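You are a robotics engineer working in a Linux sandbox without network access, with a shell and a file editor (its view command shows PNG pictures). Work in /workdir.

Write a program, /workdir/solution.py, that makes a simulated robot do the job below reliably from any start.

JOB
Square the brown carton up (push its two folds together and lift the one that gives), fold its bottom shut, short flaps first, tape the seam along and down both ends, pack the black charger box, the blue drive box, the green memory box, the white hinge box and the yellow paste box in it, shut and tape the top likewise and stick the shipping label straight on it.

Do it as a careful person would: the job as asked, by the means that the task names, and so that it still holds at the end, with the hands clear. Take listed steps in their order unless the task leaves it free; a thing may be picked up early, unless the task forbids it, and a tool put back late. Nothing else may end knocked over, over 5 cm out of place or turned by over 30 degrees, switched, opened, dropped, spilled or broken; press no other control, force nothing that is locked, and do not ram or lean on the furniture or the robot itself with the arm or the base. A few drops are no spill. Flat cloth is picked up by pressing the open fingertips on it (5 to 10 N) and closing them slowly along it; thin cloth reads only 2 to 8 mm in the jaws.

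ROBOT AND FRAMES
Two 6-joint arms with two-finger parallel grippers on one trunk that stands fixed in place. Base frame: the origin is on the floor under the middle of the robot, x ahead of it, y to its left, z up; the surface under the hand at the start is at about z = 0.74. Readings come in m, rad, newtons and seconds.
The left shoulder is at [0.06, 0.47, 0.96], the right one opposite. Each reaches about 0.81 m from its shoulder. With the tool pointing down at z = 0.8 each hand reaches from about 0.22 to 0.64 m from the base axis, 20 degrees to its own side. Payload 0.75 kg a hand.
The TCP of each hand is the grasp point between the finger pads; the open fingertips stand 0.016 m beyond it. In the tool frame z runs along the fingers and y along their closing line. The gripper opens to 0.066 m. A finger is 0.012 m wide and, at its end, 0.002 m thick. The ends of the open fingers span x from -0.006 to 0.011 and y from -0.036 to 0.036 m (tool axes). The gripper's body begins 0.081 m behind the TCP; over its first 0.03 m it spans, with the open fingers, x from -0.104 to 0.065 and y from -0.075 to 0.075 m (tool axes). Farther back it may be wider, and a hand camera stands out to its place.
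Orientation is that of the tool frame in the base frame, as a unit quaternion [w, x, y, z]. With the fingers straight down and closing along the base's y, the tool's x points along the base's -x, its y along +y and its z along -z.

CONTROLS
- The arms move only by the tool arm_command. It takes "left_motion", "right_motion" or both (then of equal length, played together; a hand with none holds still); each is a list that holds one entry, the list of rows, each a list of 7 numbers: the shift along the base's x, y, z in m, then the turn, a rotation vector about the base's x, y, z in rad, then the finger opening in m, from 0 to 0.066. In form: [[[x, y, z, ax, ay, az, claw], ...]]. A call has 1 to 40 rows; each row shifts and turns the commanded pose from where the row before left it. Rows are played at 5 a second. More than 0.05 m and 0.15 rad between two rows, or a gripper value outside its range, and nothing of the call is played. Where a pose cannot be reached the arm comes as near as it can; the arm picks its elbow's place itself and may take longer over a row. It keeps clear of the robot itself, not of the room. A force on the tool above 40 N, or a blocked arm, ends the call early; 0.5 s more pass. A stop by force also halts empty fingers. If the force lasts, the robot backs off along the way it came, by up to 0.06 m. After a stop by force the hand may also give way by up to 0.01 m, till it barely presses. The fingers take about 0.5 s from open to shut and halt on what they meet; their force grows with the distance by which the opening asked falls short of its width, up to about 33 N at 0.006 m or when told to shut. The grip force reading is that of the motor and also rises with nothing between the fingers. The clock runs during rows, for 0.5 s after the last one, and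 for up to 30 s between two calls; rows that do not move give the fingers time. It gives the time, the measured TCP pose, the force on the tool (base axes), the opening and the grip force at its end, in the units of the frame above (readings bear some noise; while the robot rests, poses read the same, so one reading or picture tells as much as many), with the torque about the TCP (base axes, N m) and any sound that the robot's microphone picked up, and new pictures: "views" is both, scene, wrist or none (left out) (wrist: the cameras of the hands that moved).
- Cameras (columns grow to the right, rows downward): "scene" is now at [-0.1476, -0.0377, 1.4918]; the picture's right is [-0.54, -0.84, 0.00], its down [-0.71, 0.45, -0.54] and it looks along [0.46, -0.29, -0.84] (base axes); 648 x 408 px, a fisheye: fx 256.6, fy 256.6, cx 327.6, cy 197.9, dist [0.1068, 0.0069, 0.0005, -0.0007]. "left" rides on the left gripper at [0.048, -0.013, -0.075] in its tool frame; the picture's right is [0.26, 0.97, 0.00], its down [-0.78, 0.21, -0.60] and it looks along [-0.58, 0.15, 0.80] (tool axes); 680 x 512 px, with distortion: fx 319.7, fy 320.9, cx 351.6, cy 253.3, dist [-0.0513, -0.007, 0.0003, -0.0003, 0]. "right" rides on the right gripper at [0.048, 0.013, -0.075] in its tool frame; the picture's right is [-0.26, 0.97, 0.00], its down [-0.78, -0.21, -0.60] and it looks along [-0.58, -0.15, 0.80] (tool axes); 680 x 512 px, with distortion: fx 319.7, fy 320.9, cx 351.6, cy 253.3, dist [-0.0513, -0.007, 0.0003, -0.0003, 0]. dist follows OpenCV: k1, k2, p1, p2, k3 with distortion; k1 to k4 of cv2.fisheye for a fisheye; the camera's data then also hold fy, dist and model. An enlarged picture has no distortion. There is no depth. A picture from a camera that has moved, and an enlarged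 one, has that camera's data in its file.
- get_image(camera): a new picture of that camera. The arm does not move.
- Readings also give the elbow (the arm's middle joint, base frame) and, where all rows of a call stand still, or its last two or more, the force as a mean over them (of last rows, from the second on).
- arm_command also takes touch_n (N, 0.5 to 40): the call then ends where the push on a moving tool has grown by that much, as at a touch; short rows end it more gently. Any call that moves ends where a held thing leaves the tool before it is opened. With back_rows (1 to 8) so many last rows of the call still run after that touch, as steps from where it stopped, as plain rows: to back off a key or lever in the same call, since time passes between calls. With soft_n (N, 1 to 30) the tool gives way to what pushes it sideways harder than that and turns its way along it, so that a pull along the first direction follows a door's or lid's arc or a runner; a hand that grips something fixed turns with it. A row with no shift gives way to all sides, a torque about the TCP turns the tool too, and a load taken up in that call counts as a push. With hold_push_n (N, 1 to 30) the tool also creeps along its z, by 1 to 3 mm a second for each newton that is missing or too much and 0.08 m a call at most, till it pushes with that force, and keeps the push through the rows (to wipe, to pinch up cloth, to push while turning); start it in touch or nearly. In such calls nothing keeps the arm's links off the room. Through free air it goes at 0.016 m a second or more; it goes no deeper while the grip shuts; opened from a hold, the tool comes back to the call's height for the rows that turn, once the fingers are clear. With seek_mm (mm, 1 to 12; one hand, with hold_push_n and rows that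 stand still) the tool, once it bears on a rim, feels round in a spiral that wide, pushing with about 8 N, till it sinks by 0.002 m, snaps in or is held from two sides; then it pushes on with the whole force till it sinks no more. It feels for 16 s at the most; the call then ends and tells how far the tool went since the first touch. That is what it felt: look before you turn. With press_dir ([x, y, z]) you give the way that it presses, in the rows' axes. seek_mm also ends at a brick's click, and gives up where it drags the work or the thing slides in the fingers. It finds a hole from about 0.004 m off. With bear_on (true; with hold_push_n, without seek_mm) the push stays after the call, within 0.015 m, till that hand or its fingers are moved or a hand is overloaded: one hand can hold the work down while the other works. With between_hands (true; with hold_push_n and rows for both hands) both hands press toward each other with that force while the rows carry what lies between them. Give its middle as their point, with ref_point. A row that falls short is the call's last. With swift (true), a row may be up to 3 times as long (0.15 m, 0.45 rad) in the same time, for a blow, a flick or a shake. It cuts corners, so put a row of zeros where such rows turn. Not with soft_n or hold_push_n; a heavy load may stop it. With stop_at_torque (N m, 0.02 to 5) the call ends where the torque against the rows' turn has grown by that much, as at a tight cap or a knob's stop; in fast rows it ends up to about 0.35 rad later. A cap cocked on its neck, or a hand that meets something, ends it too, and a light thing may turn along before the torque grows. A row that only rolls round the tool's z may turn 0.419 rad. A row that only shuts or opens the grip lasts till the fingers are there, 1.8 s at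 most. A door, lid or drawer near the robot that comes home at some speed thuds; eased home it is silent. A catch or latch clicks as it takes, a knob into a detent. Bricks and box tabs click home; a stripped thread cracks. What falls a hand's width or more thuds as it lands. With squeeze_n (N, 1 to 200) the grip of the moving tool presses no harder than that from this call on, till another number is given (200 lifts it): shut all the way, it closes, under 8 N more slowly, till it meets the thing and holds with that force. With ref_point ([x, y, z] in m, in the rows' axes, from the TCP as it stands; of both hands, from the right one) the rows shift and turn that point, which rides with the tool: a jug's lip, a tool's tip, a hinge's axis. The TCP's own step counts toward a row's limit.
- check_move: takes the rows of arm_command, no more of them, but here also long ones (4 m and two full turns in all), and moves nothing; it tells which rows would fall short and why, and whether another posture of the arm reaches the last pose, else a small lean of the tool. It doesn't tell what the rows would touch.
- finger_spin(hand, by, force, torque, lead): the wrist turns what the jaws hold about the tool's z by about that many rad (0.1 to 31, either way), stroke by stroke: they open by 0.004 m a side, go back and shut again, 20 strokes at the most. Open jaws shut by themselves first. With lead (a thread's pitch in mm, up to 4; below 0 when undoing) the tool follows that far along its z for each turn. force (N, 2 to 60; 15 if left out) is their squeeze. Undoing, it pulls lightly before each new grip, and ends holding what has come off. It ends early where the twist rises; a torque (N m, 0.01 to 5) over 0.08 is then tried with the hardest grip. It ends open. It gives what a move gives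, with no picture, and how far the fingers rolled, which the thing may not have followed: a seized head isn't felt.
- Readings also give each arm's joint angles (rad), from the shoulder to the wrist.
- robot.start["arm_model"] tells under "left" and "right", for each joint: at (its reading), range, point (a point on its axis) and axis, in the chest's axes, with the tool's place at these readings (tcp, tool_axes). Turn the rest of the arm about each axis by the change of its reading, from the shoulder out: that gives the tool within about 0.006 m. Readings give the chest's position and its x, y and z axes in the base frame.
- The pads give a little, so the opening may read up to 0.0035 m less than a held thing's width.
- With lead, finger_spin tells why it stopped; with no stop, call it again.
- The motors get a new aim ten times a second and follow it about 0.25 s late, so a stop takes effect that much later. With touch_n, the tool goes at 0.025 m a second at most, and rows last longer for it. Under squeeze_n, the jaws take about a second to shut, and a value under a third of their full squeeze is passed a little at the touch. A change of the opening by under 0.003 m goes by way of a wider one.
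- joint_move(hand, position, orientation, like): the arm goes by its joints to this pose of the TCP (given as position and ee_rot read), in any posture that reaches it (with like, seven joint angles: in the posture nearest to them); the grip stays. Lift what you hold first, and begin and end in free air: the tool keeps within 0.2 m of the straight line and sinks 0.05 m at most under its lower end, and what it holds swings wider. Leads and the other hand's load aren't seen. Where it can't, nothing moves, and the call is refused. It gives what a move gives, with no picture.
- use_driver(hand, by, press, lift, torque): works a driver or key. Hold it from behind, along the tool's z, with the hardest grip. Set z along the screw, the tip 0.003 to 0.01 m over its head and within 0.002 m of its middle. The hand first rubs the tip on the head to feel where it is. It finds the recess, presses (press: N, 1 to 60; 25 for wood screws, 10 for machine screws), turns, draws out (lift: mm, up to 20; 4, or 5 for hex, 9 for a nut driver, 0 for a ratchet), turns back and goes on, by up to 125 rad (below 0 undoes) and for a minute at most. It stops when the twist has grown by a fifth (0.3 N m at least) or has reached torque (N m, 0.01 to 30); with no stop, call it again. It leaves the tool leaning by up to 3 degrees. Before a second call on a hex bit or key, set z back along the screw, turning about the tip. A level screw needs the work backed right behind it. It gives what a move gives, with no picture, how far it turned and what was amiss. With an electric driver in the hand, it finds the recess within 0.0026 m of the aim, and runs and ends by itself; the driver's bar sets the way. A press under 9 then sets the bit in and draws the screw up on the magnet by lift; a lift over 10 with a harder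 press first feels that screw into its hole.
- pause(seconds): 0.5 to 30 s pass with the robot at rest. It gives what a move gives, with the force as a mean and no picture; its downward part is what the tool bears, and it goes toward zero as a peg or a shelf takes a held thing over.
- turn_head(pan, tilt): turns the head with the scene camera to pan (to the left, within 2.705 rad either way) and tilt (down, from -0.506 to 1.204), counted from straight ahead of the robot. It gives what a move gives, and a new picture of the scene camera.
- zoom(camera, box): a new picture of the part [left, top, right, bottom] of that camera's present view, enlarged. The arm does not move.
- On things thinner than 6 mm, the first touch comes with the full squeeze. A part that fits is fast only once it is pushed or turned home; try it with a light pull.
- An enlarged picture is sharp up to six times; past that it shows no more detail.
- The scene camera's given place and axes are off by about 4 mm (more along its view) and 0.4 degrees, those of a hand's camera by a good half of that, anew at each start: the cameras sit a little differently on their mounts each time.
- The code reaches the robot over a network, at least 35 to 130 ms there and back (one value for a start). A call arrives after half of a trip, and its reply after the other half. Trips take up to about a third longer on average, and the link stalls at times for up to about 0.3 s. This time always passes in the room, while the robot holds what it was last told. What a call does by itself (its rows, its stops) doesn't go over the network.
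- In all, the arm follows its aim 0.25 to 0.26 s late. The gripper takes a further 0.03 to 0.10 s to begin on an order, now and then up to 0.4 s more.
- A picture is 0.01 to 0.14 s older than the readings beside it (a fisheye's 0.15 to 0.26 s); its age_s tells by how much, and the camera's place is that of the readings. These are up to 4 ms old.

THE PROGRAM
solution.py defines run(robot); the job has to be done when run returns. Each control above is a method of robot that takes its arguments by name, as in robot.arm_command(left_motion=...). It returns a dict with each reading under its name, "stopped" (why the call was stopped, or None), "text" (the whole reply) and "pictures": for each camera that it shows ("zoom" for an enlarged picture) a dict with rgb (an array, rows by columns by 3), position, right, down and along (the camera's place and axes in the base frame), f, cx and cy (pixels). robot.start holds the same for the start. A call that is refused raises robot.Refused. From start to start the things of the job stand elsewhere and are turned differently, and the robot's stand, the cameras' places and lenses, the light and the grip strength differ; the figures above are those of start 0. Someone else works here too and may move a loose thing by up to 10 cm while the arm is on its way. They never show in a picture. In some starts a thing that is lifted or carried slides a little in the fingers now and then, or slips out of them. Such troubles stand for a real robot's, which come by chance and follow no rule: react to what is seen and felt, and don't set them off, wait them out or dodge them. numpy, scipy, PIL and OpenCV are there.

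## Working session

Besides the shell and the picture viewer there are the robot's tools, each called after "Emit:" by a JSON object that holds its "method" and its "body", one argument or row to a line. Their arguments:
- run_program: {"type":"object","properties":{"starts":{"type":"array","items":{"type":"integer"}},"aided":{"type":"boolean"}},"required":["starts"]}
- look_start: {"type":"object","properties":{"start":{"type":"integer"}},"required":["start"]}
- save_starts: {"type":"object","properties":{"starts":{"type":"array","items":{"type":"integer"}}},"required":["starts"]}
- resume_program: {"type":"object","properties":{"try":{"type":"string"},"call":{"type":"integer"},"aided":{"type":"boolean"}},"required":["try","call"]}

Start 0 reads:
t: 0.0
left_position: [0.3515, 0.0152, 0.9513]
left_ee_rot: [-0.007, 0.003, 1.0, 0.01]
left_force: [-0.2, -0.2, 0.6]
left_wrist_torque: [0.02, -0.04, 0.01]
left_width: 0.0659
left_finger_force: 0.0
left_joint angles: [1.0, 0.733, 0.0, 0.812, 0.002, 1.621, 0.993]
left_elbow: [0.1914, 0.2634, 1.1418]
right_position: [0.3793, -0.3451, 1.0098]
right_ee_rot: [-0.009, -0.002, 1.0, -0.002]
right_force: [0.3, -0.6, 0.3]
right_wrist_torque: [0.01, 0.02, -0.04]
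right_width: 0.0661
right_finger_force: 0.0
right_joint angles: [0.372, -0.028, 0.0, 1.773, 0.002, 1.415, 0.368]
right_elbow: [0.1101, -0.4509, 1.2612]
chest position: [0.0001, 0.0, 0.9598]
chest axes: [[1.0, 0.0, 0.0], [0.0, 1.0, 0.0], [0.0, 0.0, 1.0]]
head pan, tilt: [-0.565, 0.998]
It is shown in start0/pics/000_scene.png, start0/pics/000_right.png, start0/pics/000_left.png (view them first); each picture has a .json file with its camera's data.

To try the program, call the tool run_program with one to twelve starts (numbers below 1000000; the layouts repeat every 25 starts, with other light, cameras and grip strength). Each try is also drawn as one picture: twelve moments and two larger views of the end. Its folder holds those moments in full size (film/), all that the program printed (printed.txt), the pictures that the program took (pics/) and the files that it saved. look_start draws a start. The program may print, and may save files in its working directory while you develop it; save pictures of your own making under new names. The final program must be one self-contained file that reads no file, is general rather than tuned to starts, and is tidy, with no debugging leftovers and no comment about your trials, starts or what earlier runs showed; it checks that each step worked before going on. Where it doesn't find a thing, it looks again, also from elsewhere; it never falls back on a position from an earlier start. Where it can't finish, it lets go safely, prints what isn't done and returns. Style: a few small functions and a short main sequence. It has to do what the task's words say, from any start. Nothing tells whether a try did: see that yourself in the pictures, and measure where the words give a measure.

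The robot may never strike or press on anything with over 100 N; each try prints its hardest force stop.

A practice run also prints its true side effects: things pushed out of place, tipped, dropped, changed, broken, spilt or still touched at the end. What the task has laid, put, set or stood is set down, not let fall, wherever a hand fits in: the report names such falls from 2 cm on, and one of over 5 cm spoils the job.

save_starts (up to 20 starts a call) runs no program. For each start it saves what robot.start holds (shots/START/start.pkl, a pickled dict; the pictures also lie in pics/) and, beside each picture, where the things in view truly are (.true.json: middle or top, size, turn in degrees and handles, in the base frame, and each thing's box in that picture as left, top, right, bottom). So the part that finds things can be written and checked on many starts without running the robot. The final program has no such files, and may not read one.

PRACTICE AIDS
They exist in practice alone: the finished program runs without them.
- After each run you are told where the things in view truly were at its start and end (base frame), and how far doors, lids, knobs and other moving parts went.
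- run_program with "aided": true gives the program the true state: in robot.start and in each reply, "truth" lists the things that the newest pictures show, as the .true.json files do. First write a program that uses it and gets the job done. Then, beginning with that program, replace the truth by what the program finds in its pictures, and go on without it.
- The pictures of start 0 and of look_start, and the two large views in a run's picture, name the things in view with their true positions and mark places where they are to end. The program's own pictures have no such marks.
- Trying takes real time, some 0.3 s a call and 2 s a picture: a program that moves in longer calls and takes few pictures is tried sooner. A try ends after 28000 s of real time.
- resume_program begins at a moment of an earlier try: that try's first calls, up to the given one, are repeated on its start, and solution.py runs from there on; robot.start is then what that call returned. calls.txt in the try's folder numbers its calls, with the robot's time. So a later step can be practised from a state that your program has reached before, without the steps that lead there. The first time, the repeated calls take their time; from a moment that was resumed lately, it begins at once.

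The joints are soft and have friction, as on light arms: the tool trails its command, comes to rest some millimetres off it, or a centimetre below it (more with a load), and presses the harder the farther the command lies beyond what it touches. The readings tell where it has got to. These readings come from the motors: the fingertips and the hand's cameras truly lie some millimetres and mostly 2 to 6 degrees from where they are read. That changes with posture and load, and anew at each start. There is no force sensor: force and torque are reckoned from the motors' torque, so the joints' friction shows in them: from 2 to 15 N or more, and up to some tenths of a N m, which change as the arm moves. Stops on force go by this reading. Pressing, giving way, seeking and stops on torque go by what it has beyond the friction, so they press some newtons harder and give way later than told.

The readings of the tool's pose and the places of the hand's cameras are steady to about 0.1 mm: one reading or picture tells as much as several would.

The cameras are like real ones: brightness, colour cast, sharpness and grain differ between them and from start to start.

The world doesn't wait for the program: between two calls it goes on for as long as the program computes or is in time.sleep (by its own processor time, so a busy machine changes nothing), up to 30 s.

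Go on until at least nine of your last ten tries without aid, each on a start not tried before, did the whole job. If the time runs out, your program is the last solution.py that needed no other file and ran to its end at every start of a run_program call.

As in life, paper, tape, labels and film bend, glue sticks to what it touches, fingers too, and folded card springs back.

```bash
cd /workdir; ls -laR . | head -50; cat start0/pics/*.json; nproc; free -g; python3 -c "import cv2, scipy, numpy; print(cv2.__version__, scipy.__version__, numpy.__version__)"; pip list 2>/dev/null
```

```text
.:
total 16
drwxr-xr-x  4 agent agent 4096 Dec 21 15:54 .
drwxr-xr-x 22 root  root  4096 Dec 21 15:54 ..
drwxr-xr-x  2 agent agent 4096 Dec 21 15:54 pics
drwxr-xr-x  3 agent agent 4096 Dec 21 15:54 start0

./pics:
total 8
drwxr-xr-x 2 agent agent 4096 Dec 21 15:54 .
drwxr-xr-x 4 agent agent 4096 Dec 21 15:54 ..

./start0:
total 12
drwxr-xr-x 3 agent agent 4096 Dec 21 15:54 .
drwxr-xr-x 4 agent agent 4096 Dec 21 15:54 ..
drwxr-xr-x 2 agent agent 4096 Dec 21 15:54 pics

./start0/pics:
total 1224
drwxr-xr-x 2 agent agent   4096 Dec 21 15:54 .
drwxr-xr-x 3 agent agent   4096 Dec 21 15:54 ..
-rw-r--r-- 1 agent agent    275 Jan  1  1970 000_left.json
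-rw-r--r-- 1 agent agent 450431 Jan  1  1970 000_left.png
-rw-r--r-- 1 agent agent    278 Jan  1  1970 000_right.json
-rw-r--r-- 1 agent agent 412935 Jan  1  1970 000_right.png
-rw-r--r-- 1 agent agent    275 Jan  1  1970 000_scene.json
-rw-r--r-- 1 agent agent 366480 Jan  1  1970 000_scene.png
{"position": [0.3043, 0.0021, 1.0273], "right": [-0.249, 0.9683, 0.0222], "down": [0.7838, 0.188, 0.5919], "along": [0.5689, 0.1649, -0.8057], "f": 319.7, "cx": 351.6, "cy": 253.3, "fy": 320.9, "dist": [-0.0513, -0.007, 0.0003, -0.0003, 0], "model": "radial", "age_s": 0.032}{"position": [0.332, -0.3322, 1.0855], "right": [0.2537, 0.9673, -0.0088], "down": [0.7855, -0.2008, 0.5854], "along": [0.5644, -0.1553, -0.8107], "f": 319.7, "cx": 351.6, "cy": 253.3, "fy": 320.9, "dist": [-0.0513, -0.007, 0.0003, -0.0003, 0], "model": "radial", "age_s": 0.03}{"position": [-0.1476, -0.0377, 1.4918], "right": [-0.5358, -0.8443, 0.0], "down": [-0.7101, 0.4506, -0.541], "along": [0.4568, -0.2899, -0.841], "f": 256.6, "cx": 327.6, "cy": 197.9, "fy": 256.6, "dist": [0.1068, 0.0069, 0.0005, -0.0007], "model": "fisheye", "age_s": 0.183}2
               total        used        free      shared  buff/cache   available
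Mem:               3           0           3           0           0           3
Swap:              0           0           0
4.12.0 1.16.1 2.3.5
```

View /workdir/start0/pics/000_scene.png

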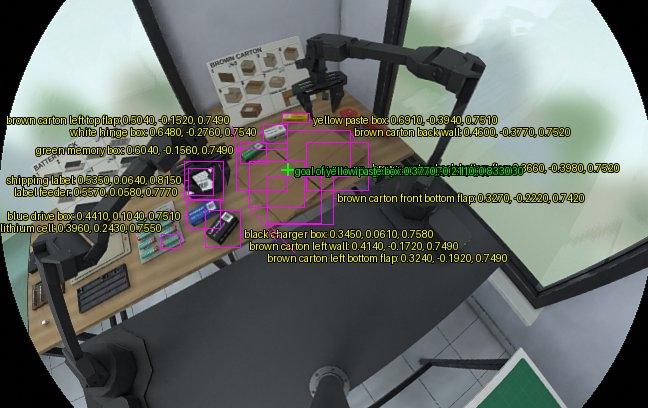

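View /workdir/start0/pics/000_right.png

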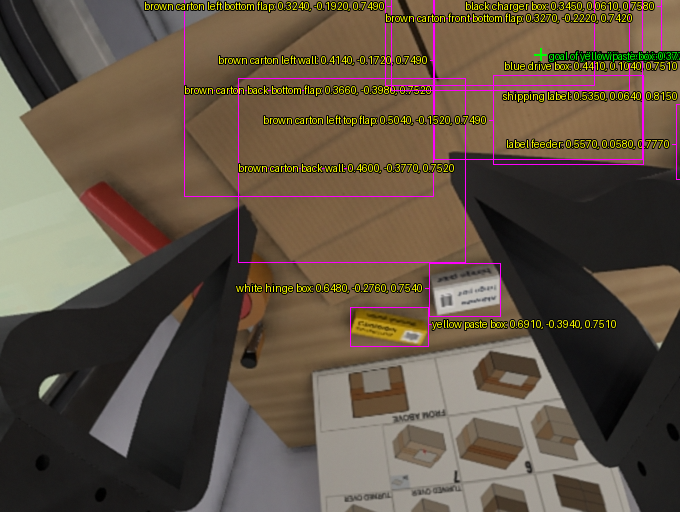

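View /workdir/start0/pics/000_left.png

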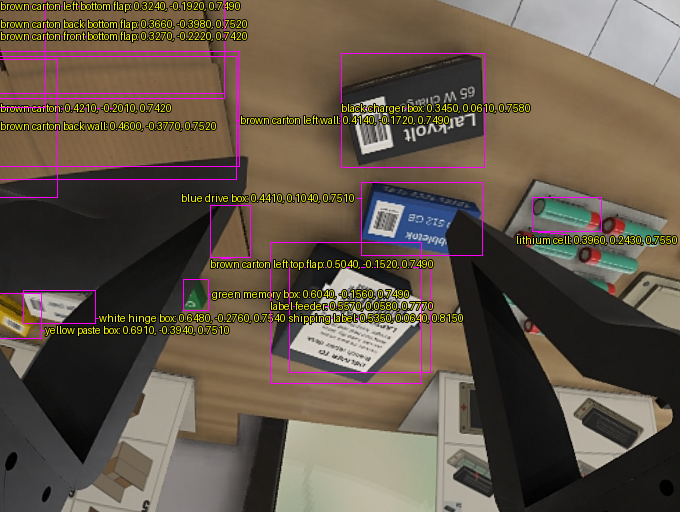

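Emit:
{"method": "save_starts", "body": {
  "starts": [0,1,2,3,4,5,6,7,8,9,10,11,12,13,14,15,16,17,18,19]
}}

```text
shots/0: start.pkl, pics/000_scene.true.json, pics/000_right.true.json, pics/000_left.true.json
shots/1: start.pkl, pics/000_scene.true.json, pics/000_right.true.json, pics/000_left.true.json
shots/2: start.pkl, pics/000_scene.true.json, pics/000_right.true.json, pics/000_left.true.json
shots/3: start.pkl, pics/000_scene.true.json, pics/000_right.true.json, pics/000_left.true.json
shots/4: start.pkl, pics/000_scene.true.json, pics/000_right.true.json, pics/000_left.true.json
shots/5: start.pkl, pics/000_scene.true.json, pics/000_right.true.json, pics/000_left.true.json
shots/6: start.pkl, pics/000_scene.true.json, pics/000_right.true.json, pics/000_left.true.json
shots/7: start.pkl, pics/000_scene.true.json, pics/000_right.true.json, pics/000_left.true.json
shots/8: start.pkl, pics/000_scene.true.json, pics/000_right.true.json, pics/000_left.true.json
shots/9: start.pkl, pics/000_scene.true.json, pics/000_right.true.json, pics/000_left.true.json
shots/10: start.pkl, pics/000_scene.true.json, pics/000_right.true.json, pics/000_left.true.json
shots/11: start.pkl, pics/000_scene.true.json, pics/000_right.true.json, pics/000_left.true.json
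shots/12: start.pkl, pics/000_scene.true.json, pics/000_right.true.json, pics/000_left.true.json
shots/13: start.pkl, pics/000_scene.true.json, pics/000_right.true.json, pics/000_left.true.json
shots/14: start.pkl, pics/000_scene.true.json, pics/000_right.true.json, pics/000_left.true.json
shots/15: start.pkl, pics/000_scene.true.json, pics/000_right.true.json, pics/000_left.true.json
shots/16: start.pkl, pics/000_scene.true.json, pics/000_right.true.json, pics/000_left.true.json
shots/17: start.pkl, pics/000_scene.true.json, pics/000_right.true.json, pics/000_left.true.json
shots/18: start.pkl, pics/000_scene.true.json, pics/000_right.true.json, pics/000_left.true.json
shots/19: start.pkl, pics/000_scene.true.json, pics/000_right.true.json, pics/000_left.true.json
```

Emit:
{"method": "save_starts", "body": {
  "starts": [20,21,22,23,24]
}}

```text
shots/20: start.pkl, pics/000_scene.true.json, pics/000_right.true.json, pics/000_left.true.json
shots/21: start.pkl, pics/000_scene.true.json, pics/000_right.true.json, pics/000_left.true.json
shots/22: start.pkl, pics/000_scene.true.json, pics/000_right.true.json, pics/000_left.true.json
shots/23: start.pkl, pics/000_scene.true.json, pics/000_right.true.json, pics/000_left.true.json
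shots/24: start.pkl, pics/000_scene.true.json, pics/000_right.true.json, pics/000_left.true.json
```

```bash
cd /workdir; ls shots/0 shots/0/pics; python3 -c "
import pickle, json
s=pickle.load(open('shots/0/start.pkl','rb'))
for k,v in s.items():
    if k=='pictures':
        for c,p in v.items(): print(c,{kk:(vv.shape if hasattr(vv,'shape') and vv.ndim>1 else vv) for kk,vv in p.items()})
    else: print(k,repr(v))
for c in ['scene','left','right']:
    print(c)
    d=json.load(open('shots/0/pics/000_%s.true.json'%c))
    for t in (d if isinstance(d,list) else d.items()): print(t)
"
```

```text
shots/0:
pics
start.pkl

shots/0/pics:
000_left.json
000_left.png
000_left.true.json
000_right.json
000_right.png
000_right.true.json
000_scene.json
000_scene.png
000_scene.true.json
stopped None
text 't: 0.0\nleft_position: [0.3515, 0.0152, 0.9513]\nleft_ee_rot: [-0.007, 0.003, 1.0, 0.01]\nleft_force: [-0.2, -0.2, 0.6]\nleft_wrist_torque: [0.02, -0.04, 0.01]\nleft_width: 0.0659\nleft_finger_force: 0.0\nleft_joint angles: [1.0, 0.733, 0.0, 0.812, 0.002, 1.621, 0.993]\nleft_elbow: [0.1914, 0.2634, 1.1418]\nright_position: [0.3793, -0.3451, 1.0098]\nright_ee_rot: [-0.009, -0.002, 1.0, -0.002]\nright_force: [0.3, -0.6, 0.3]\nright_wrist_torque: [0.01, 0.02, -0.04]\nright_width: 0.0661\nright_finger_force: 0.0\nright_joint angles: [0.372, -0.028, 0.0, 1.773, 0.002, 1.415, 0.368]\nright_elbow: [0.1101, -0.4509, 1.2612]\nchest position: [0.0001, 0.0, 0.9598]\nchest axes: [[1.0, 0.0, 0.0], [0.0, 1.0, 0.0], [0.0, 0.0, 1.0]]\nhead pan, tilt: [-0.565, 0.998]'
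t 0.0
left_position [0.3515, 0.0152, 0.9513]
left_ee_rot [-0.007, 0.003, 1.0, 0.01]
left_force [-0.2, -0.2, 0.6]
left_wrist_torque [0.02, -0.04, 0.01]
left_width 0.0659
left_finger_force 0.0
left_joint angles [1.0, 0.733, 0.0, 0.812, 0.002, 1.621, 0.993]
left_elbow [0.1914, 0.2634, 1.1418]
right_position [0.3793, -0.3451, 1.0098]
right_ee_rot [-0.009, -0.002, 1.0, -0.002]
right_force [0.3, -0.6, 0.3]
right_wrist_torque [0.01, 0.02, -0.04]
right_width 0.0661
right_finger_force 0.0
right_joint angles [0.372, -0.028, 0.0, 1.773, 0.002, 1.415, 0.368]
right_elbow [0.1101, -0.4509, 1.2612]
chest position [0.0001, 0.0, 0.9598]
chest axes [[1.0, 0.0, 0.0], [0.0, 1.0, 0.0], [0.0, 0.0, 1.0]]
head pan, tilt [-0.565, 0.998]
scene {'position': array([-0.1476, -0.0377,  1.4918]), 'right': array([-0.5358, -0.8443,  0.    ]), 'down': array([-0.7101,  0.4506, -0.541 ]), 'along': array([ 0.4568, -0.2899, -0.841 ]), 'f': 256.6, 'cx': 327.6, 'cy': 197.9, 'fy': 256.6, 'dist': array([ 0.1068,  0.0069,  0.0005, -0.0007]), 'model': 'fisheye', 'age_s': 0.183, 'rgb': (408, 648, 3)}
right {'position': array([ 0.332 , -0.3322,  1.0855]), 'right': array([ 0.2537,  0.9673, -0.0088]), 'down': array([ 0.7855, -0.2008,  0.5854]), 'along': array([ 0.5644, -0.1553, -0.8107]), 'f': 319.7, 'cx': 351.6, 'cy': 253.3, 'fy': 320.9, 'dist': array([-0.0513, -0.007 ,  0.0003, -0.0003,  0.    ]), 'model': 'radial', 'age_s': 0.03, 'rgb': (512, 680, 3)}
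left {'position': array([0.3043, 0.0021, 1.0273]), 'right': array([-0.249 ,  0.9683,  0.0222]), 'down': array([0.7838, 0.188 , 0.5919]), 'along': array([ 0.5689,  0.1649, -0.8057]), 'f': 319.7, 'cx': 351.6, 'cy': 253.3, 'fy': 320.9, 'dist': array([-0.0513, -0.007 ,  0.0003, -0.0003,  0.    ]), 'model': 'radial', 'age_s': 0.032, 'rgb': (512, 680, 3)}
arm_model {'left': {'at': [1.00042, 0.73321, 0.0, 0.81105, 0.0014, 1.62159, 0.99292], 'range': [[-3.05433, 3.05433], [-1.81514, 1.22173], [0.0, 0.0], [0.03491, 3.10669], [-3.05433, 3.05433], [-1.8326, 2.19911], [-3.05433, 3.05433]], 'point': [[0.06, 0.47, -0.0481], [0.06, 0.47, 0.0], [0.06, 0.47, 0.0], [0.1923, 0.2638, 0.1831], [0.3003, 0.0955, 0.1884], [0.3542, 0.0113, 0.191], [0.3527, 0.0134, 0.0863]], 'axis': [[0.0, 0.0, -1.0], [0.8417, 0.54, 0.0], [0.0, 0.0, 0.0], [0.8417, 0.54, 0.0], [-0.5398, 0.8414, -0.0265], [0.8417, 0.5399, -0.0013], [0.0142, -0.0197, 0.9997]], 'slides': [False, False, False, False, False, False, False], 'tcp': [0.3515, 0.0153, -0.0087], 'tool_axes': [[-0.9999, 0.0066, 0.0136], [0.0069, 0.9998, 0.0196], [-0.0134, 0.0197, -0.9997]]}, 'right': {'at': [0.37176, -0.02775, 0.0, 1.77273, 0.00157, 1.41616, 0.36792], 'range': [[-3.05433, 3.05433], [-1.81514, 1.22173], [0.0, 0.0], [0.03491, 3.10669], [-3.05433, 3.05433], [-1.8326, 2.19911], [-3.05433, 3.05433]], 'point': [[0.06, -0.47, -0.048], [0.06, -0.47, 0.0], [0.06, -0.47, 0.0], [0.1077, -0.4514, 0.3015], [0.2912, -0.3798, 0.2669], [0.383, -0.3441, 0.2496], [0.381, -0.3446, 0.1448]], 'axis': [[0.0, 0.0, 1.0], [-0.3633, 0.9317, 0.0], [0.0, 0.0, 0.0], [-0.3633, 0.9317, 0.0], [0.9176, 0.3578, -0.1733], [-0.363, 0.9318, 0.0016], [-0.0188, -0.0056, -0.9998]], 'slides': [False, False, False, False, False, False, False], 'tcp': [0.3793, -0.3452, 0.0498], 'tool_axes':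 [[-0.9998, -0.0028, 0.018], [-0.0029, 1.0, -0.0055], [-0.018, -0.0056, -0.9998]]}}
scene
('time_s', 0.0)
('things', [{'name': 'brown carton', 'centre': [0.421, -0.201, 0.742], 'size': [0.24, 0.101, 0.004], 'yaw': -77.0, 'tilt': 0, 'foot_top_z': [0.74, 0.743]}, {'name': 'black charger box', 'centre': [0.345, 0.061, 0.758], 'size': [0.1, 0.055, 0.036], 'yaw': -62.0, 'tilt': 0, 'foot_top_z': [0.74, 0.776], 'box': [205, 210, 240, 247]}, {'name': 'brown carton inside', 'top': [0.377, -0.211, 0.833], 'size': [0.228, 0.168], 'yaw': -77.0}, {'name': 'blue drive box', 'centre': [0.441, 0.104, 0.751], 'size': [0.105, 0.052, 0.022], 'yaw': -88.0, 'tilt': 0, 'foot_top_z': [0.74, 0.762], 'box': [187, 199, 220, 228]}, {'name': 'green memory box', 'centre': [0.604, -0.156, 0.749], 'size': [0.095, 0.042, 0.019], 'yaw': -75.0, 'tilt': 0, 'foot_top_z': [0.74, 0.759], 'box': [240, 142, 266, 163]}, {'name': 'white hinge box', 'centre': [0.648, -0.276, 0.754], 'size': [0.085, 0.05, 0.028], 'yaw': -93.0, 'tilt': 0, 'foot_top_z': [0.74, 0.768], 'box': [263, 124, 287, 143]}, {'name': 'yellow paste box', 'centre': [0.691, -0.394, 0.751], 'size': [0.11, 0.032, 0.022], 'yaw': 58.0, 'tilt': 0, 'foot_top_z': [0.74, 0.762], 'box': [282, 113, 309, 122]}, {'name': 'shipping label', 'centre': [0.535, 0.064, 0.815], 'size': [0.091, 0.12, 0.0], 'yaw': -105.0, 'tilt': 0, 'foot_top_z': [0.815, 0.816], 'box': [188, 168, 213, 195]}, {'name': 'brown carton back bottom flap', 'centre': [0.366, -0.398, 0.752], 'handles': [[0.338, -0.444, 0.752]], 'moves': 'turns', 'axis': [0.22, -0.98, 0.0], 'pivot': [0.411, -0.388, 0.752], 'now': 0.0, 'shut_open': [90.0, 0.0], 'box': [306, 142, 368, 190]}, {'name': 'brown carton back wall', 'centre': [0.46, -0.377, 0.752], 'moves': 'turns', 'axis': [-0.98, -0.22, 0.0], 'pivot':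 [0.486, -0.494, 0.75], 'now': 178.0, 'shut_open': [90.0, 0.0], 'box': [287, 130, 350, 176]}, {'name': 'label feeder', 'centre': [0.557, 0.058, 0.777], 'size': [0.12, 0.118, 0.075], 'yaw': -105.0, 'tilt': 0, 'foot_top_z': [0.74, 0.815], 'box': [184, 161, 223, 200]}, {'name': 'brown carton left wall', 'centre': [0.414, -0.172, 0.749], 'moves': 'turns', 'axis': [-0.98, -0.22, 0.0], 'pivot': [0.434, -0.26, 0.75], 'now': 2.0, 'shut_open': [90.0, 0.0], 'box': [249, 161, 304, 207]}, {'name': 'brown carton left bottom flap', 'centre': [0.324, -0.192, 0.749], 'handles': [[0.294, -0.228, 0.75]], 'moves': 'turns', 'axis': [0.22, -0.98, 0.03], 'pivot': [0.369, -0.182, 0.749], 'now': 0.0, 'shut_open': [90.0, 0.0], 'box': [267, 176, 321, 223]}, {'name': 'brown carton front bottom flap', 'centre': [0.327, -0.222, 0.742], 'handles': [[0.282, -0.192, 0.742]], 'moves': 'turns', 'axis': [-0.22, 0.98, 0.0], 'pivot': [0.371, -0.212, 0.742], 'now': 0.0, 'shut_open': [90.0, 0.0], 'box': [267, 176, 333, 224]}, {'name': 'brown carton left top flap', 'centre': [0.504, -0.152, 0.749], 'handles': [[0.541, -0.144, 0.749]], 'moves': 'turns', 'axis': [-0.22, 0.98, -0.03], 'pivot': [0.46, -0.162, 0.749], 'now': 0.0, 'shut_open': [90.0, 0.0], 'box': [236, 149, 287, 190]}, {'name': 'lithium cell', 'centre': [0.396, 0.243, 0.755], 'size': [0.065, 0.018, 0.018], 'yaw': 90.0, 'tilt': 9, 'foot_top_z': [0.745, 0.766], 'box': [161, 234, 180, 248]}])
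left
('time_s', 0.0)
('things', [{'name': 'brown carton', 'centre': [0.421, -0.201, 0.742], 'size': [0.24, 0.101, 0.004], 'yaw': -77.0, 'tilt': 0, 'foot_top_z': [0.74, 0.743], 'box': [-3, 51, 239, 166]}, {'name': 'black charger box', 'centre': [0.345, 0.061, 0.758], 'size': [0.1, 0.055, 0.036], 'yaw': -62.0, 'tilt': 0, 'foot_top_z': [0.74, 0.776], 'box': [341, 53, 484, 167]}, {'name': 'brown carton inside', 'top': [0.377, -0.211, 0.833], 'size': [0.228, 0.168], 'yaw': -77.0}, {'name': 'blue drive box', 'centre': [0.441, 0.104, 0.751], 'size': [0.105, 0.052, 0.022], 'yaw': -88.0, 'tilt': 0, 'foot_top_z': [0.74, 0.762], 'box': [361, 182, 482, 255]}, {'name': 'green memory box', 'centre': [0.604, -0.156, 0.749], 'size': [0.095, 0.042, 0.019], 'yaw': -75.0, 'tilt': 0, 'foot_top_z': [0.74, 0.759], 'box': [183, 279, 208, 310]}, {'name': 'white hinge box', 'centre': [0.648, -0.276, 0.754], 'size': [0.085, 0.05, 0.028], 'yaw': -93.0, 'tilt': 0, 'foot_top_z': [0.74, 0.768], 'box': [23, 290, 95, 323]}, {'name': 'yellow paste box', 'centre': [0.691, -0.394, 0.751], 'size': [0.11, 0.032, 0.022], 'yaw': 58.0, 'tilt': 0, 'foot_top_z': [0.74, 0.762], 'box': [-16, 293, 41, 338]}, {'name': 'shipping label', 'centre': [0.535, 0.064, 0.815], 'size': [0.091, 0.12, 0.0], 'yaw': -105.0, 'tilt': 0, 'foot_top_z': [0.815, 0.816], 'box': [289, 267, 430, 372]}, {'name': 'brown carton back bottom flap', 'centre': [0.366, -0.398, 0.752], 'handles': [[0.338, -0.444, 0.752]], 'moves': 'turns', 'axis': [0.22, -0.98, 0.0], 'pivot': [0.411, -0.388, 0.752], 'now': 0.0, 'shut_open': [90.0, 0.0], 'box': [-63, -59, 45, 107]}, {'name': 'brown carton back wall', 'centre': [0.46, -0.377, 0.752], 'moves': 'turns', 'axis': [-0.98, -0.22, 0.0], 'pivot': [0.486, -0.494, 0.75], 'now': 178.0, 'shut_open': [90.0, 0.0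], 'box': [-85, 59, 57, 197]}, {'name': 'label feeder', 'centre': [0.557, 0.058, 0.777], 'size': [0.12, 0.118, 0.075], 'yaw': -105.0, 'tilt': 0, 'foot_top_z': [0.74, 0.815], 'box': [270, 242, 421, 383]}, {'name': 'brown carton left wall', 'centre': [0.414, -0.172, 0.749], 'moves': 'turns', 'axis': [-0.98, -0.22, 0.0], 'pivot': [0.434, -0.26, 0.75], 'now': 2.0, 'shut_open': [90.0, 0.0], 'box': [-3, 56, 236, 179]}, {'name': 'brown carton left bottom flap', 'centre': [0.324, -0.192, 0.749], 'handles': [[0.294, -0.228, 0.75]], 'moves': 'turns', 'axis': [0.22, -0.98, 0.03], 'pivot': [0.369, -0.182, 0.749], 'now': 0.0, 'shut_open': [90.0, 0.0], 'box': [-49, -98, 224, 98]}, {'name': 'brown carton front bottom flap', 'centre': [0.327, -0.222, 0.742], 'handles': [[0.282, -0.192, 0.742]], 'moves': 'turns', 'axis': [-0.22, 0.98, 0.0], 'pivot': [0.371, -0.212, 0.742], 'now': 0.0, 'shut_open': [90.0, 0.0], 'box': [-51, -101, 224, 93]}, {'name': 'brown carton left top flap', 'centre': [0.504, -0.152, 0.749], 'handles': [[0.541, -0.144, 0.749]], 'moves': 'turns', 'axis': [-0.22, 0.98, -0.03], 'pivot': [0.46, -0.162, 0.749], 'now': 0.0, 'shut_open': [90.0, 0.0], 'box': [210, 205, 250, 257]}, {'name': 'lithium cell', 'centre': [0.396, 0.243, 0.755], 'size': [0.065, 0.018, 0.018], 'yaw': 90.0, 'tilt': 9, 'foot_top_z': [0.745, 0.766], 'box': [532, 197, 601, 231]}])
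right
('time_s', 0.0)
('things', [{'name': 'brown carton', 'centre': [0.421, -0.201, 0.742], 'size': [0.24, 0.101, 0.004], 'yaw': -77.0, 'tilt': 0, 'foot_top_z': [0.74, 0.743]}, {'name': 'black charger box', 'centre': [0.345, 0.061, 0.758], 'size': [0.1, 0.055, 0.036], 'yaw': -62.0, 'tilt': 0, 'foot_top_z': [0.74, 0.776], 'box': [661, -54, 735, 58]}, {'name': 'brown carton inside', 'top': [0.377, -0.211, 0.833], 'size': [0.228, 0.168], 'yaw': -77.0}, {'name': 'blue drive box', 'centre': [0.441, 0.104, 0.751], 'size': [0.105, 0.052, 0.022], 'yaw': -88.0, 'tilt': 0, 'foot_top_z': [0.74, 0.762], 'box': [708, 9, 766, 111]}, {'name': 'green memory box', 'centre': [0.604, -0.156, 0.749], 'size': [0.095, 0.042, 0.019], 'yaw': -75.0, 'tilt': 0, 'foot_top_z': [0.74, 0.759]}, {'name': 'white hinge box', 'centre': [0.648, -0.276, 0.754], 'size': [0.085, 0.05, 0.028], 'yaw': -93.0, 'tilt': 0, 'foot_top_z': [0.74, 0.768], 'box': [429, 263, 500, 316]}, {'name': 'yellow paste box', 'centre': [0.691, -0.394, 0.751], 'size': [0.11, 0.032, 0.022], 'yaw': 58.0, 'tilt': 0, 'foot_top_z': [0.74, 0.762], 'box': [350, 307, 428, 346]}, {'name': 'shipping label', 'centre': [0.535, 0.064, 0.815], 'size': [0.091, 0.12, 0.0], 'yaw': -105.0, 'tilt': 0, 'foot_top_z': [0.815, 0.816], 'box': [751, 96, 779, 157]}, {'name': 'brown carton back bottom flap', 'centre': [0.366, -0.398, 0.752], 'handles': [[0.338, -0.444, 0.752]], 'moves': 'turns', 'axis': [0.22, -0.98, 0.0], 'pivot': [0.411, -0.388, 0.752], 'now': 0.0, 'shut_open': [90.0, 0.0], 'box': [184, -20, 433, 196]}, {'name': 'brown carton back wall', 'centre': [0.46, -0.377, 0.752], 'moves': 'turns', 'axis': [-0.98, -0.22, 0.0], 'pivot': [0.486, -0.494, 0.75], 'now': 178.0, 'shut_open': [90.0, 0.0], 'box': [238, 78, 465, 262]}, {'name': 'label feeder',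 'centre': [0.557, 0.058, 0.777], 'size': [0.12, 0.118, 0.075], 'yaw': -105.0, 'tilt': 0, 'foot_top_z': [0.74, 0.815], 'box': [676, 104, 772, 179]}, {'name': 'brown carton left wall', 'centre': [0.414, -0.172, 0.749], 'moves': 'turns', 'axis': [-0.98, -0.22, 0.0], 'pivot': [0.434, -0.26, 0.75], 'now': 2.0, 'shut_open': [90.0, 0.0], 'box': [434, -36, 642, 159]}, {'name': 'brown carton left bottom flap', 'centre': [0.324, -0.192, 0.749], 'handles': [[0.294, -0.228, 0.75]], 'moves': 'turns', 'axis': [0.22, -0.98, 0.03], 'pivot': [0.369, -0.182, 0.749], 'now': 0.0, 'shut_open': [90.0, 0.0], 'box': [391, -135, 629, 90]}, {'name': 'brown carton front bottom flap', 'centre': [0.327, -0.222, 0.742], 'handles': [[0.282, -0.192, 0.742]], 'moves': 'turns', 'axis': [-0.22, 0.98, 0.0], 'pivot': [0.371, -0.212, 0.742], 'now': 0.0, 'shut_open': [90.0, 0.0], 'box': [385, -136, 594, 85]}, {'name': 'brown carton left top flap', 'centre': [0.504, -0.152, 0.749], 'handles': [[0.541, -0.144, 0.749]], 'moves': 'turns', 'axis': [-0.22, 0.98, -0.03], 'pivot': [0.46, -0.162, 0.749], 'now': 0.0, 'shut_open': [90.0, 0.0], 'box': [493, 75, 643, 164]}, {'name': 'lithium cell', 'centre': [0.396, 0.243, 0.755], 'size': [0.065, 0.018, 0.018], 'yaw': 90.0, 'tilt': 9, 'foot_top_z': [0.745, 0.766]}])
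```

```bash
cd /workdir; mkdir -p tmp; python3 -c "
import pickle, json, cv2, numpy as np
ims=[]
for i in range(25):
    s=pickle.load(open(f'shots/{i}/start.pkl','rb'))
    im=s['pictures']['scene']['rgb'][40:300,100:480,::-1].copy()
    cv2.putText(im,str(i),(5,20),0,0.7,(0,0,255),2)
    ims.append(im)
cv2.imwrite('tmp/all.png',np.vstack([np.hstack(ims[r*5:r*5+5]) for r in range(5)]))
s=pickle.load(open(f'shots/0/start.pkl','rb'))
cv2.imwrite('tmp/s0.png',cv2.resize(s['pictures']['scene']['rgb'][:,:,::-1],None,fx=2.5,fy=2.5,interpolation=cv2.INTER_CUBIC))
for i in range(25):
    d={}
    for c in ['scene','left','right']:
        for t in json.load(open(f'shots/{i}/pics/000_{c}.true.json'))['things']: d[t['name']]=t
    print(i, ' | '.join('%s %s %s'%(n.split()[0]+n.split()[-1][0],t['centre'][:2],t.get('yaw')) for n,t in d.items() if 'yaw' in t and 'centre' in t))
"
```

```text
0 brownc [0.421, -0.201] -77.0 | blackb [0.345, 0.061] -62.0 | blueb [0.441, 0.104] -88.0 | greenb [0.604, -0.156] -75.0 | whiteb [0.648, -0.276] -93.0 | yellowb [0.691, -0.394] 58.0 | shippingl [0.535, 0.064] -105.0 | labelf [0.557, 0.058] -105.0 | lithiumc [0.396, 0.243] 90.0
1 brownc [0.41, -0.275] -90.0 | blackb [0.295, -0.01] -87.0 | blueb [0.393, -0.063] -180.0 | greenb [0.623, -0.124] 20.0 | whiteb [0.637, -0.216] -154.0 | yellowb [0.665, -0.328] 94.0 | shippingl [0.508, 0.0] -90.0 | lithiumc [0.346, 0.227] -90.0 | labelf [0.531, 0.0] -90.0
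2 blackb [0.281, 0.257] 86.0 | blueb [0.385, 0.147] -76.0 | greenb [0.487, 0.086] -163.0 | whiteb [0.608, -0.11] -93.0 | yellowb [0.618, -0.277] -74.0 | shippingl [0.508, 0.2] -90.0 | labelf [0.531, 0.2] -90.0
3 brownc [0.41, -0.175] -90.0 | blackb [0.295, 0.09] -87.0 | blueb [0.393, 0.057] -57.0 | greenb [0.622, -0.089] 118.0 | whiteb [0.608, -0.21] -93.0 | yellowb [0.625, -0.383] 74.0 | shippingl [0.508, 0.1] -90.0 | labelf [0.531, 0.1] -90.0 | lithiumc [0.384, 0.243] -90.0
4 blackb [0.329, 0.086] -89.0 | blueb [0.348, -0.047] 125.0 | greenb [0.568, -0.056] -172.0 | whiteb [0.694, -0.166] 72.0 | yellowb [0.707, -0.369] 107.0 | shippingl [0.582, 0.07] -98.0 | greys [0.368, 0.49] -90.0
5 blackb [0.44, 0.222] 34.0 | blueb [0.448, 0.085] -2.0 | greenb [0.571, 0.033] 18.0 | whiteb [0.628, -0.17] 55.0 | yellowb [0.643, -0.293] 83.0 | shippingl [0.576, 0.187] -63.0 | greys [0.318, 0.64] -90.0 | lithiumc [0.422, 0.427] 90.0
6 blackb [0.33, 0.221] 158.0 | blueb [0.436, 0.255] -96.0 | greenb [0.723, 0.247] 143.0 | whiteb [0.666, -0.078] 17.0 | yellowb [0.637, -0.257] 105.0 | shippingl [0.545, 0.227] -82.0 | labelf [0.568, 0.231] -82.0
7 blackb [0.354, 0.182] 69.0 | blueb [0.47, 0.235] -80.0 | greenb [0.662, 0.121] 34.0 | whiteb [0.667, -0.113] -136.0 | yellowb [0.657, -0.286] 121.0 | shippingl [0.558, 0.25] -90.0 | redg [0.502, -0.47] 11.0
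8 brownc [0.346, -0.259] -79.0 | blackb [0.232, 0.025] -116.0 | blueb [0.333, 0.052] 82.0 | greenb [0.582, -0.011] 49.0 | whiteb [0.555, -0.21] 70.0 | yellowb [0.582, -0.419] -159.0 | shippingl [0.432, -0.015] -84.0 | labelf [0.454, -0.013] -84.0 | lithiumc [0.41, 0.193] -90.0
9 brownc [0.46, -0.175] -90.0 | blackb [0.345, 0.09] -87.0 | blueb [0.449, 0.065] 59.0 | greenb [0.662, -0.12] -103.0 | whiteb [0.693, -0.239] -9.0 | yellowb [0.678, -0.386] -164.0 | shippingl [0.558, 0.1] -90.0 | lithiumc [0.51, 0.243] -90.0 | labelf [0.581, 0.1] -90.0
10 brownc [0.406, -0.179] -71.0 | blackb [0.338, 0.028] 109.0 | blueb [0.443, 0.101] -69.0 | greenb [0.644, -0.105] 169.0 | whiteb [0.676, -0.231] -145.0 | yellowb [0.652, -0.353] -69.0 | shippingl [0.561, 0.036] -85.0 | labelf [0.584, 0.038] -85.0 | lithiumc [0.396, 0.243] 90.0
11 blackb [0.361, 0.214] 95.0 | blueb [0.367, 0.11] 171.0 | greenb [0.606, 0.038] -41.0 | whiteb [0.629, -0.074] -50.0 | yellowb [0.617, -0.236] 131.0 | shippingl [0.516, 0.198] -96.0 | lithiumc [0.346, 0.343] 90.0
12 brownc [0.415, -0.048] -91.0 | blackb [0.332, 0.167] -125.0 | blueb [0.374, 0.294] 168.0 | greenb [0.626, -0.061] -1.0 | whiteb [0.578, 0.128] 140.0 | yellowb [0.629, -0.213] 76.0 | shippingl [0.587, 0.263] -87.0
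13 brownc [0.367, -0.1] -86.0 | blackb [0.324, 0.1] -174.0 | blueb [0.353, 0.225] 161.0 | greenb [0.582, -0.012] -44.0 | whiteb [0.589, -0.164] -108.0 | yellowb [0.598, -0.297] -15.0 | shippingl [0.485, 0.196] -100.0
14 brownc [0.34, -0.037] -83.0 | blackb [0.239, 0.226] -118.0 | blueb [0.342, 0.178] 110.0 | greenb [0.642, 0.194] -142.0 | whiteb [0.581, 0.049] -47.0 | yellowb [0.583, -0.236] 111.0 | shippingl [0.447, 0.189] -99.0 | labelf [0.469, 0.186] -99.0 | lithiumc [0.296, 0.393] 90.0
15 brownc [0.387, -0.251] -87.0 | blackb [0.286, 0.059] -95.0 | blueb [0.447, 0.07] -55.0 | greenb [0.628, -0.209] 120.0 | whiteb [0.614, -0.097] -98.0 | yellowb [0.619, -0.337] 123.0 | shippingl [0.57, 0.057] -85.0 | lithiumc [0.422, 0.193] -90.0
16 blackb [0.322, 0.075] -122.0 | blueb [0.387, -0.027] 177.0 | greenb [0.559, -0.071] -81.0 | whiteb [0.601, -0.21] -5.0 | yellowb [0.592, -0.327] 106.0 | shippingl [0.532, 0.056] -90.0 | greys [0.268, 0.49] -90.0 | leafletl [0.674, 0.39] -90.0 | lithiumc [0.41, 0.277] 90.0
17 brownc [0.383, -0.079] -75.0 | blackb [0.287, 0.124] -32.0 | blueb [0.391, 0.211] -85.0 | greenb [0.572, 0.067] -48.0 | whiteb [0.635, -0.076] -140.0 | yellowb [0.653, -0.296] -74.0 | shippingl [0.492, 0.204] -83.0 | labelf [0.515, 0.207] -83.0
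18 brownc [0.41, -0.075] -90.0 | blackb [0.317, 0.228] 56.0 | blueb [0.609, 0.061] 55.0 | greenb [0.463, 0.089] -170.0 | whiteb [0.632, -0.127] -78.0 | yellowb [0.609, -0.278] 135.0 | shippingl [0.508, 0.2] -90.0 | labelf [0.531, 0.2] -90.0
19 brownc [0.46, -0.025] -90.0 | blackb [0.313, 0.214] -87.0 | blueb [0.425, 0.274] 50.0 | greenb [0.642, 0.118] -72.0 | whiteb [0.668, -0.095] 164.0 | yellowb [0.648, -0.287] -82.0 | shippingl [0.558, 0.25] -90.0 | labelf [0.581, 0.25] -90.0 | lithiumc [0.434, 0.393] -90.0
20 brownc [0.409, -0.093] -102.0 | blackb [0.307, 0.173] -86.0 | blueb [0.397, 0.118] 86.0 | greenb [0.629, 0.062] -84.0 | whiteb [0.634, -0.083] 74.0 | yellowb [0.644, -0.229] -116.0 | shippingl [0.519, 0.216] -105.0
21 brownc [0.386, -0.104] -95.0 | blackb [0.328, 0.114] -166.0 | blueb [0.444, 0.215] -66.0 | greenb [0.616, -0.044] -105.0 | whiteb [0.585, -0.193] -18.0 | yellowb [0.617, -0.319] 35.0 | shippingl [0.568, 0.152] -81.0
22 brownc [0.47, -0.032] -98.0 | blackb [0.332, 0.162] -84.0 | blueb [0.448, 0.227] 79.0 | greenb [0.675, -0.128] -160.0 | whiteb [0.717, 0.21] -158.0 | yellowb [0.645, -0.31] -57.0 | shippingl [0.564, 0.204] -92.0 | labelf [0.587, 0.203] -92.0 | lithiumc [0.434, 0.393] -90.0
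23 brownc [0.364, -0.16] -95.0 | blackb [0.238, 0.144] -127.0 | blueb [0.342, 0.096] 79.0 | greenb [0.603, 0.118] 49.0 | whiteb [0.567, -0.109] 73.0 | yellowb [0.584, -0.25] -76.0 | shippingl [0.438, 0.084] -86.0 | labelf [0.461, 0.086] -86.0
24 blackb [0.219, 0.078] -90.0 | blueb [0.332, 0.068] 93.0 | greenb [0.586, -0.044] 9.0 | whiteb [0.573, -0.243] 159.0 | yellowb [0.59, -0.431] 84.0 | shippingl [0.425, 0.066] -95.0 | labelf [0.448, 0.064] -95.0 | lithiumc [0.41, 0.193] -90.0
```

View /workdir/tmp/all.png

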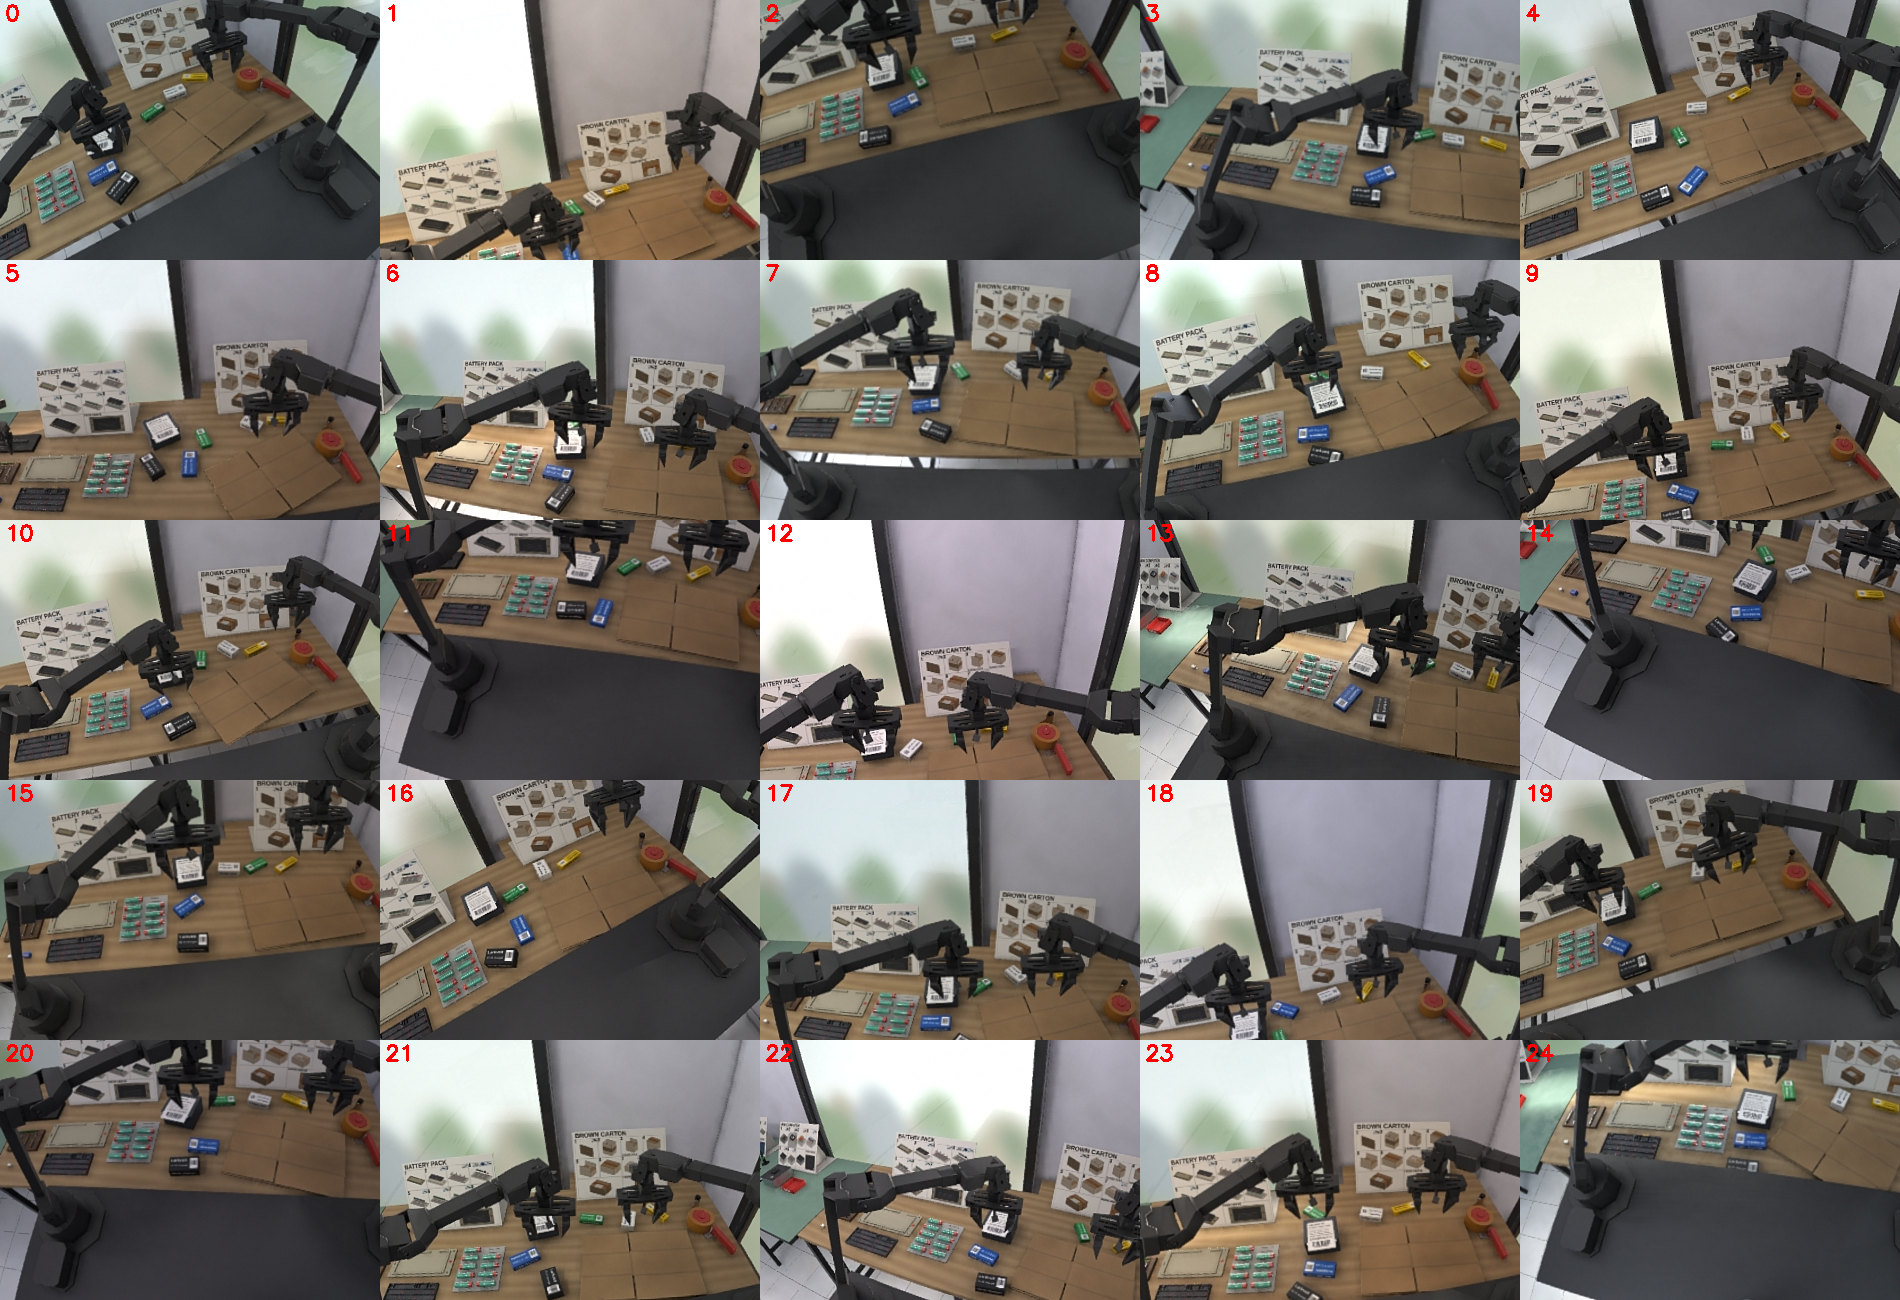

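View /workdir/tmp/s0.png

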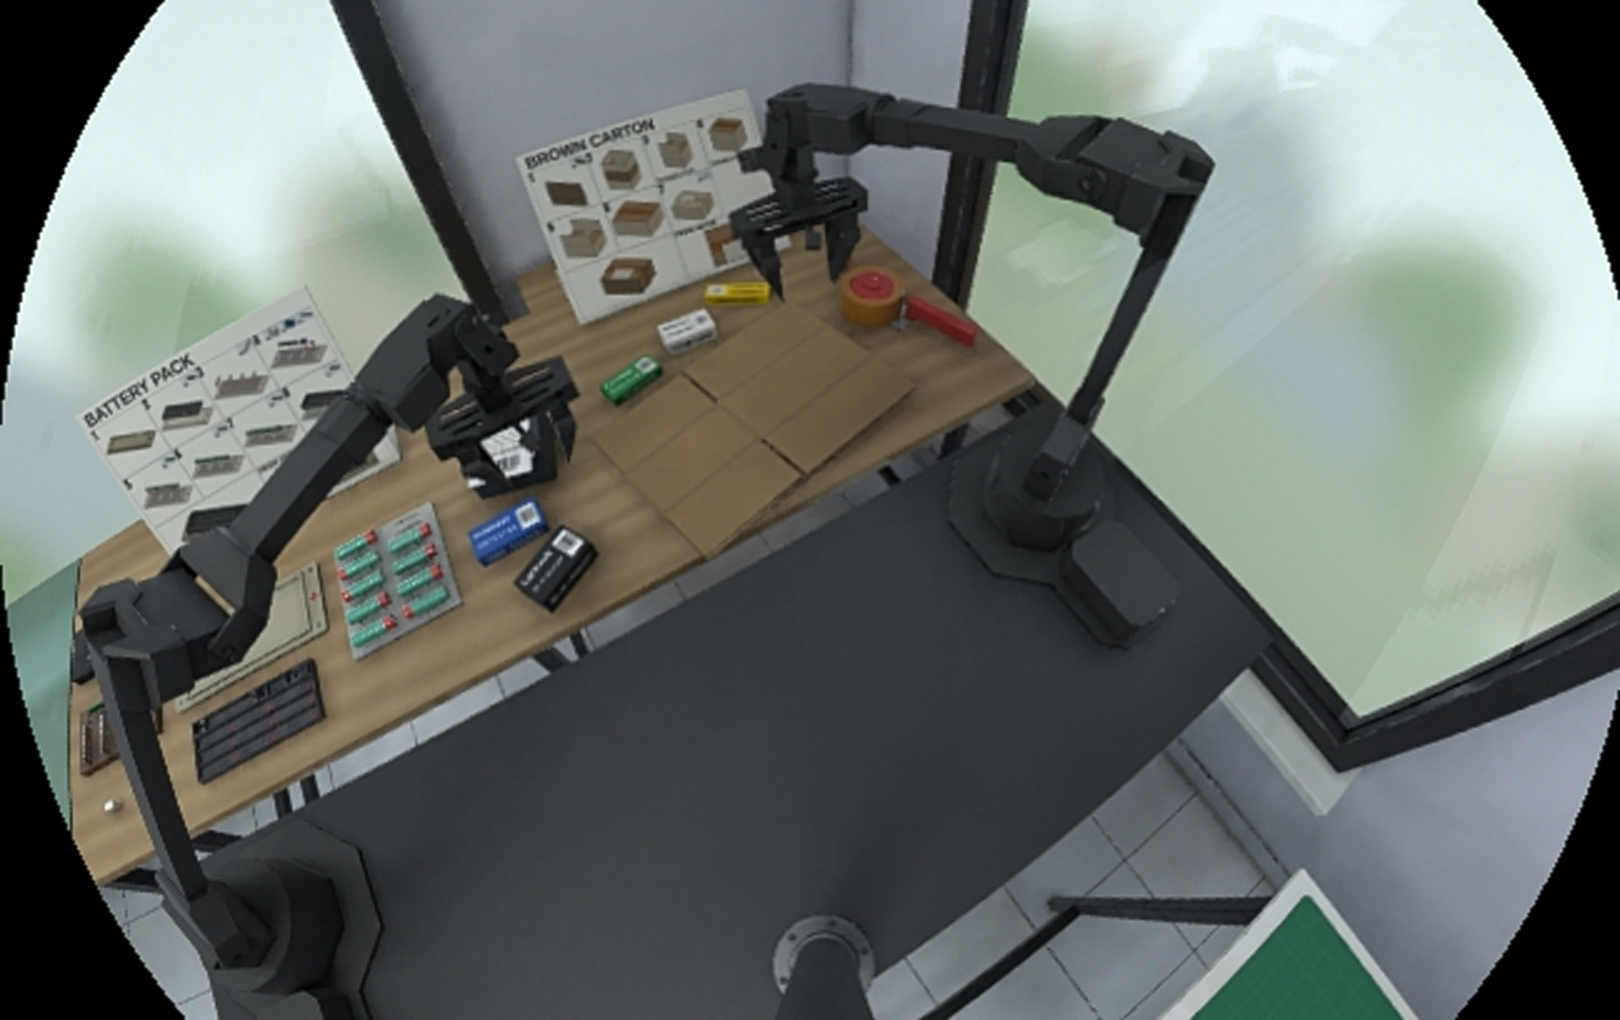

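```bash
cd /workdir; cat > solution.py <<'EOF'
import numpy as np, cv2, pickle
def proj(p, X):
    d=np.asarray(X,float)-p['position']
    c=np.array([d@p['right'],d@p['down'],d@p['along']])
    r=np.hypot(c[0],c[1]); th=np.arctan2(r,c[2]); k=p['dist']
    td=th*(1+k[0]*th**2+k[1]*th**4+k[2]*th**6+k[3]*th**8)
    return np.array([p['cx']+p['f']*td*c[0]/r,p['cy']+p['fy']*td*c[1]/r])
def run(robot):
    print(robot.start.get('truth'))
    r=robot.arm_command(left_motion=[[[-0.01,0.04,0.015,0,0,0,0.066]]*8], right_motion=[[[-0.01,-0.03,0.015,0,0,0,0.066]]*8], views='none')
    print(r['text'])
    r=robot.turn_head(pan=-0.3,tilt=0.8)
    p=r['pictures']['scene']
    print(r['text'])
    for name,X,h in [('board',[0.78,-0.3,0.88],55),('gun',[0.5,-0.58,0.76],40),('label',[0.54,0.06,0.8],30),('carton',[0.43,-0.3,0.75],85)]:
        u=proj(p,X)
        z=robot.zoom(camera='scene',box=[int(u[0]-h),int(u[1]-h*0.7),int(u[0]+h),int(u[1]+h*0.7)])
        zz=z['pictures']['zoom']
        print(name,{k:(v.shape if k=='rgb' else v) for k,v in zz.items()})
        print(z['text'])
        print(z.get('truth'))
EOF
```

```text
(no output)
```

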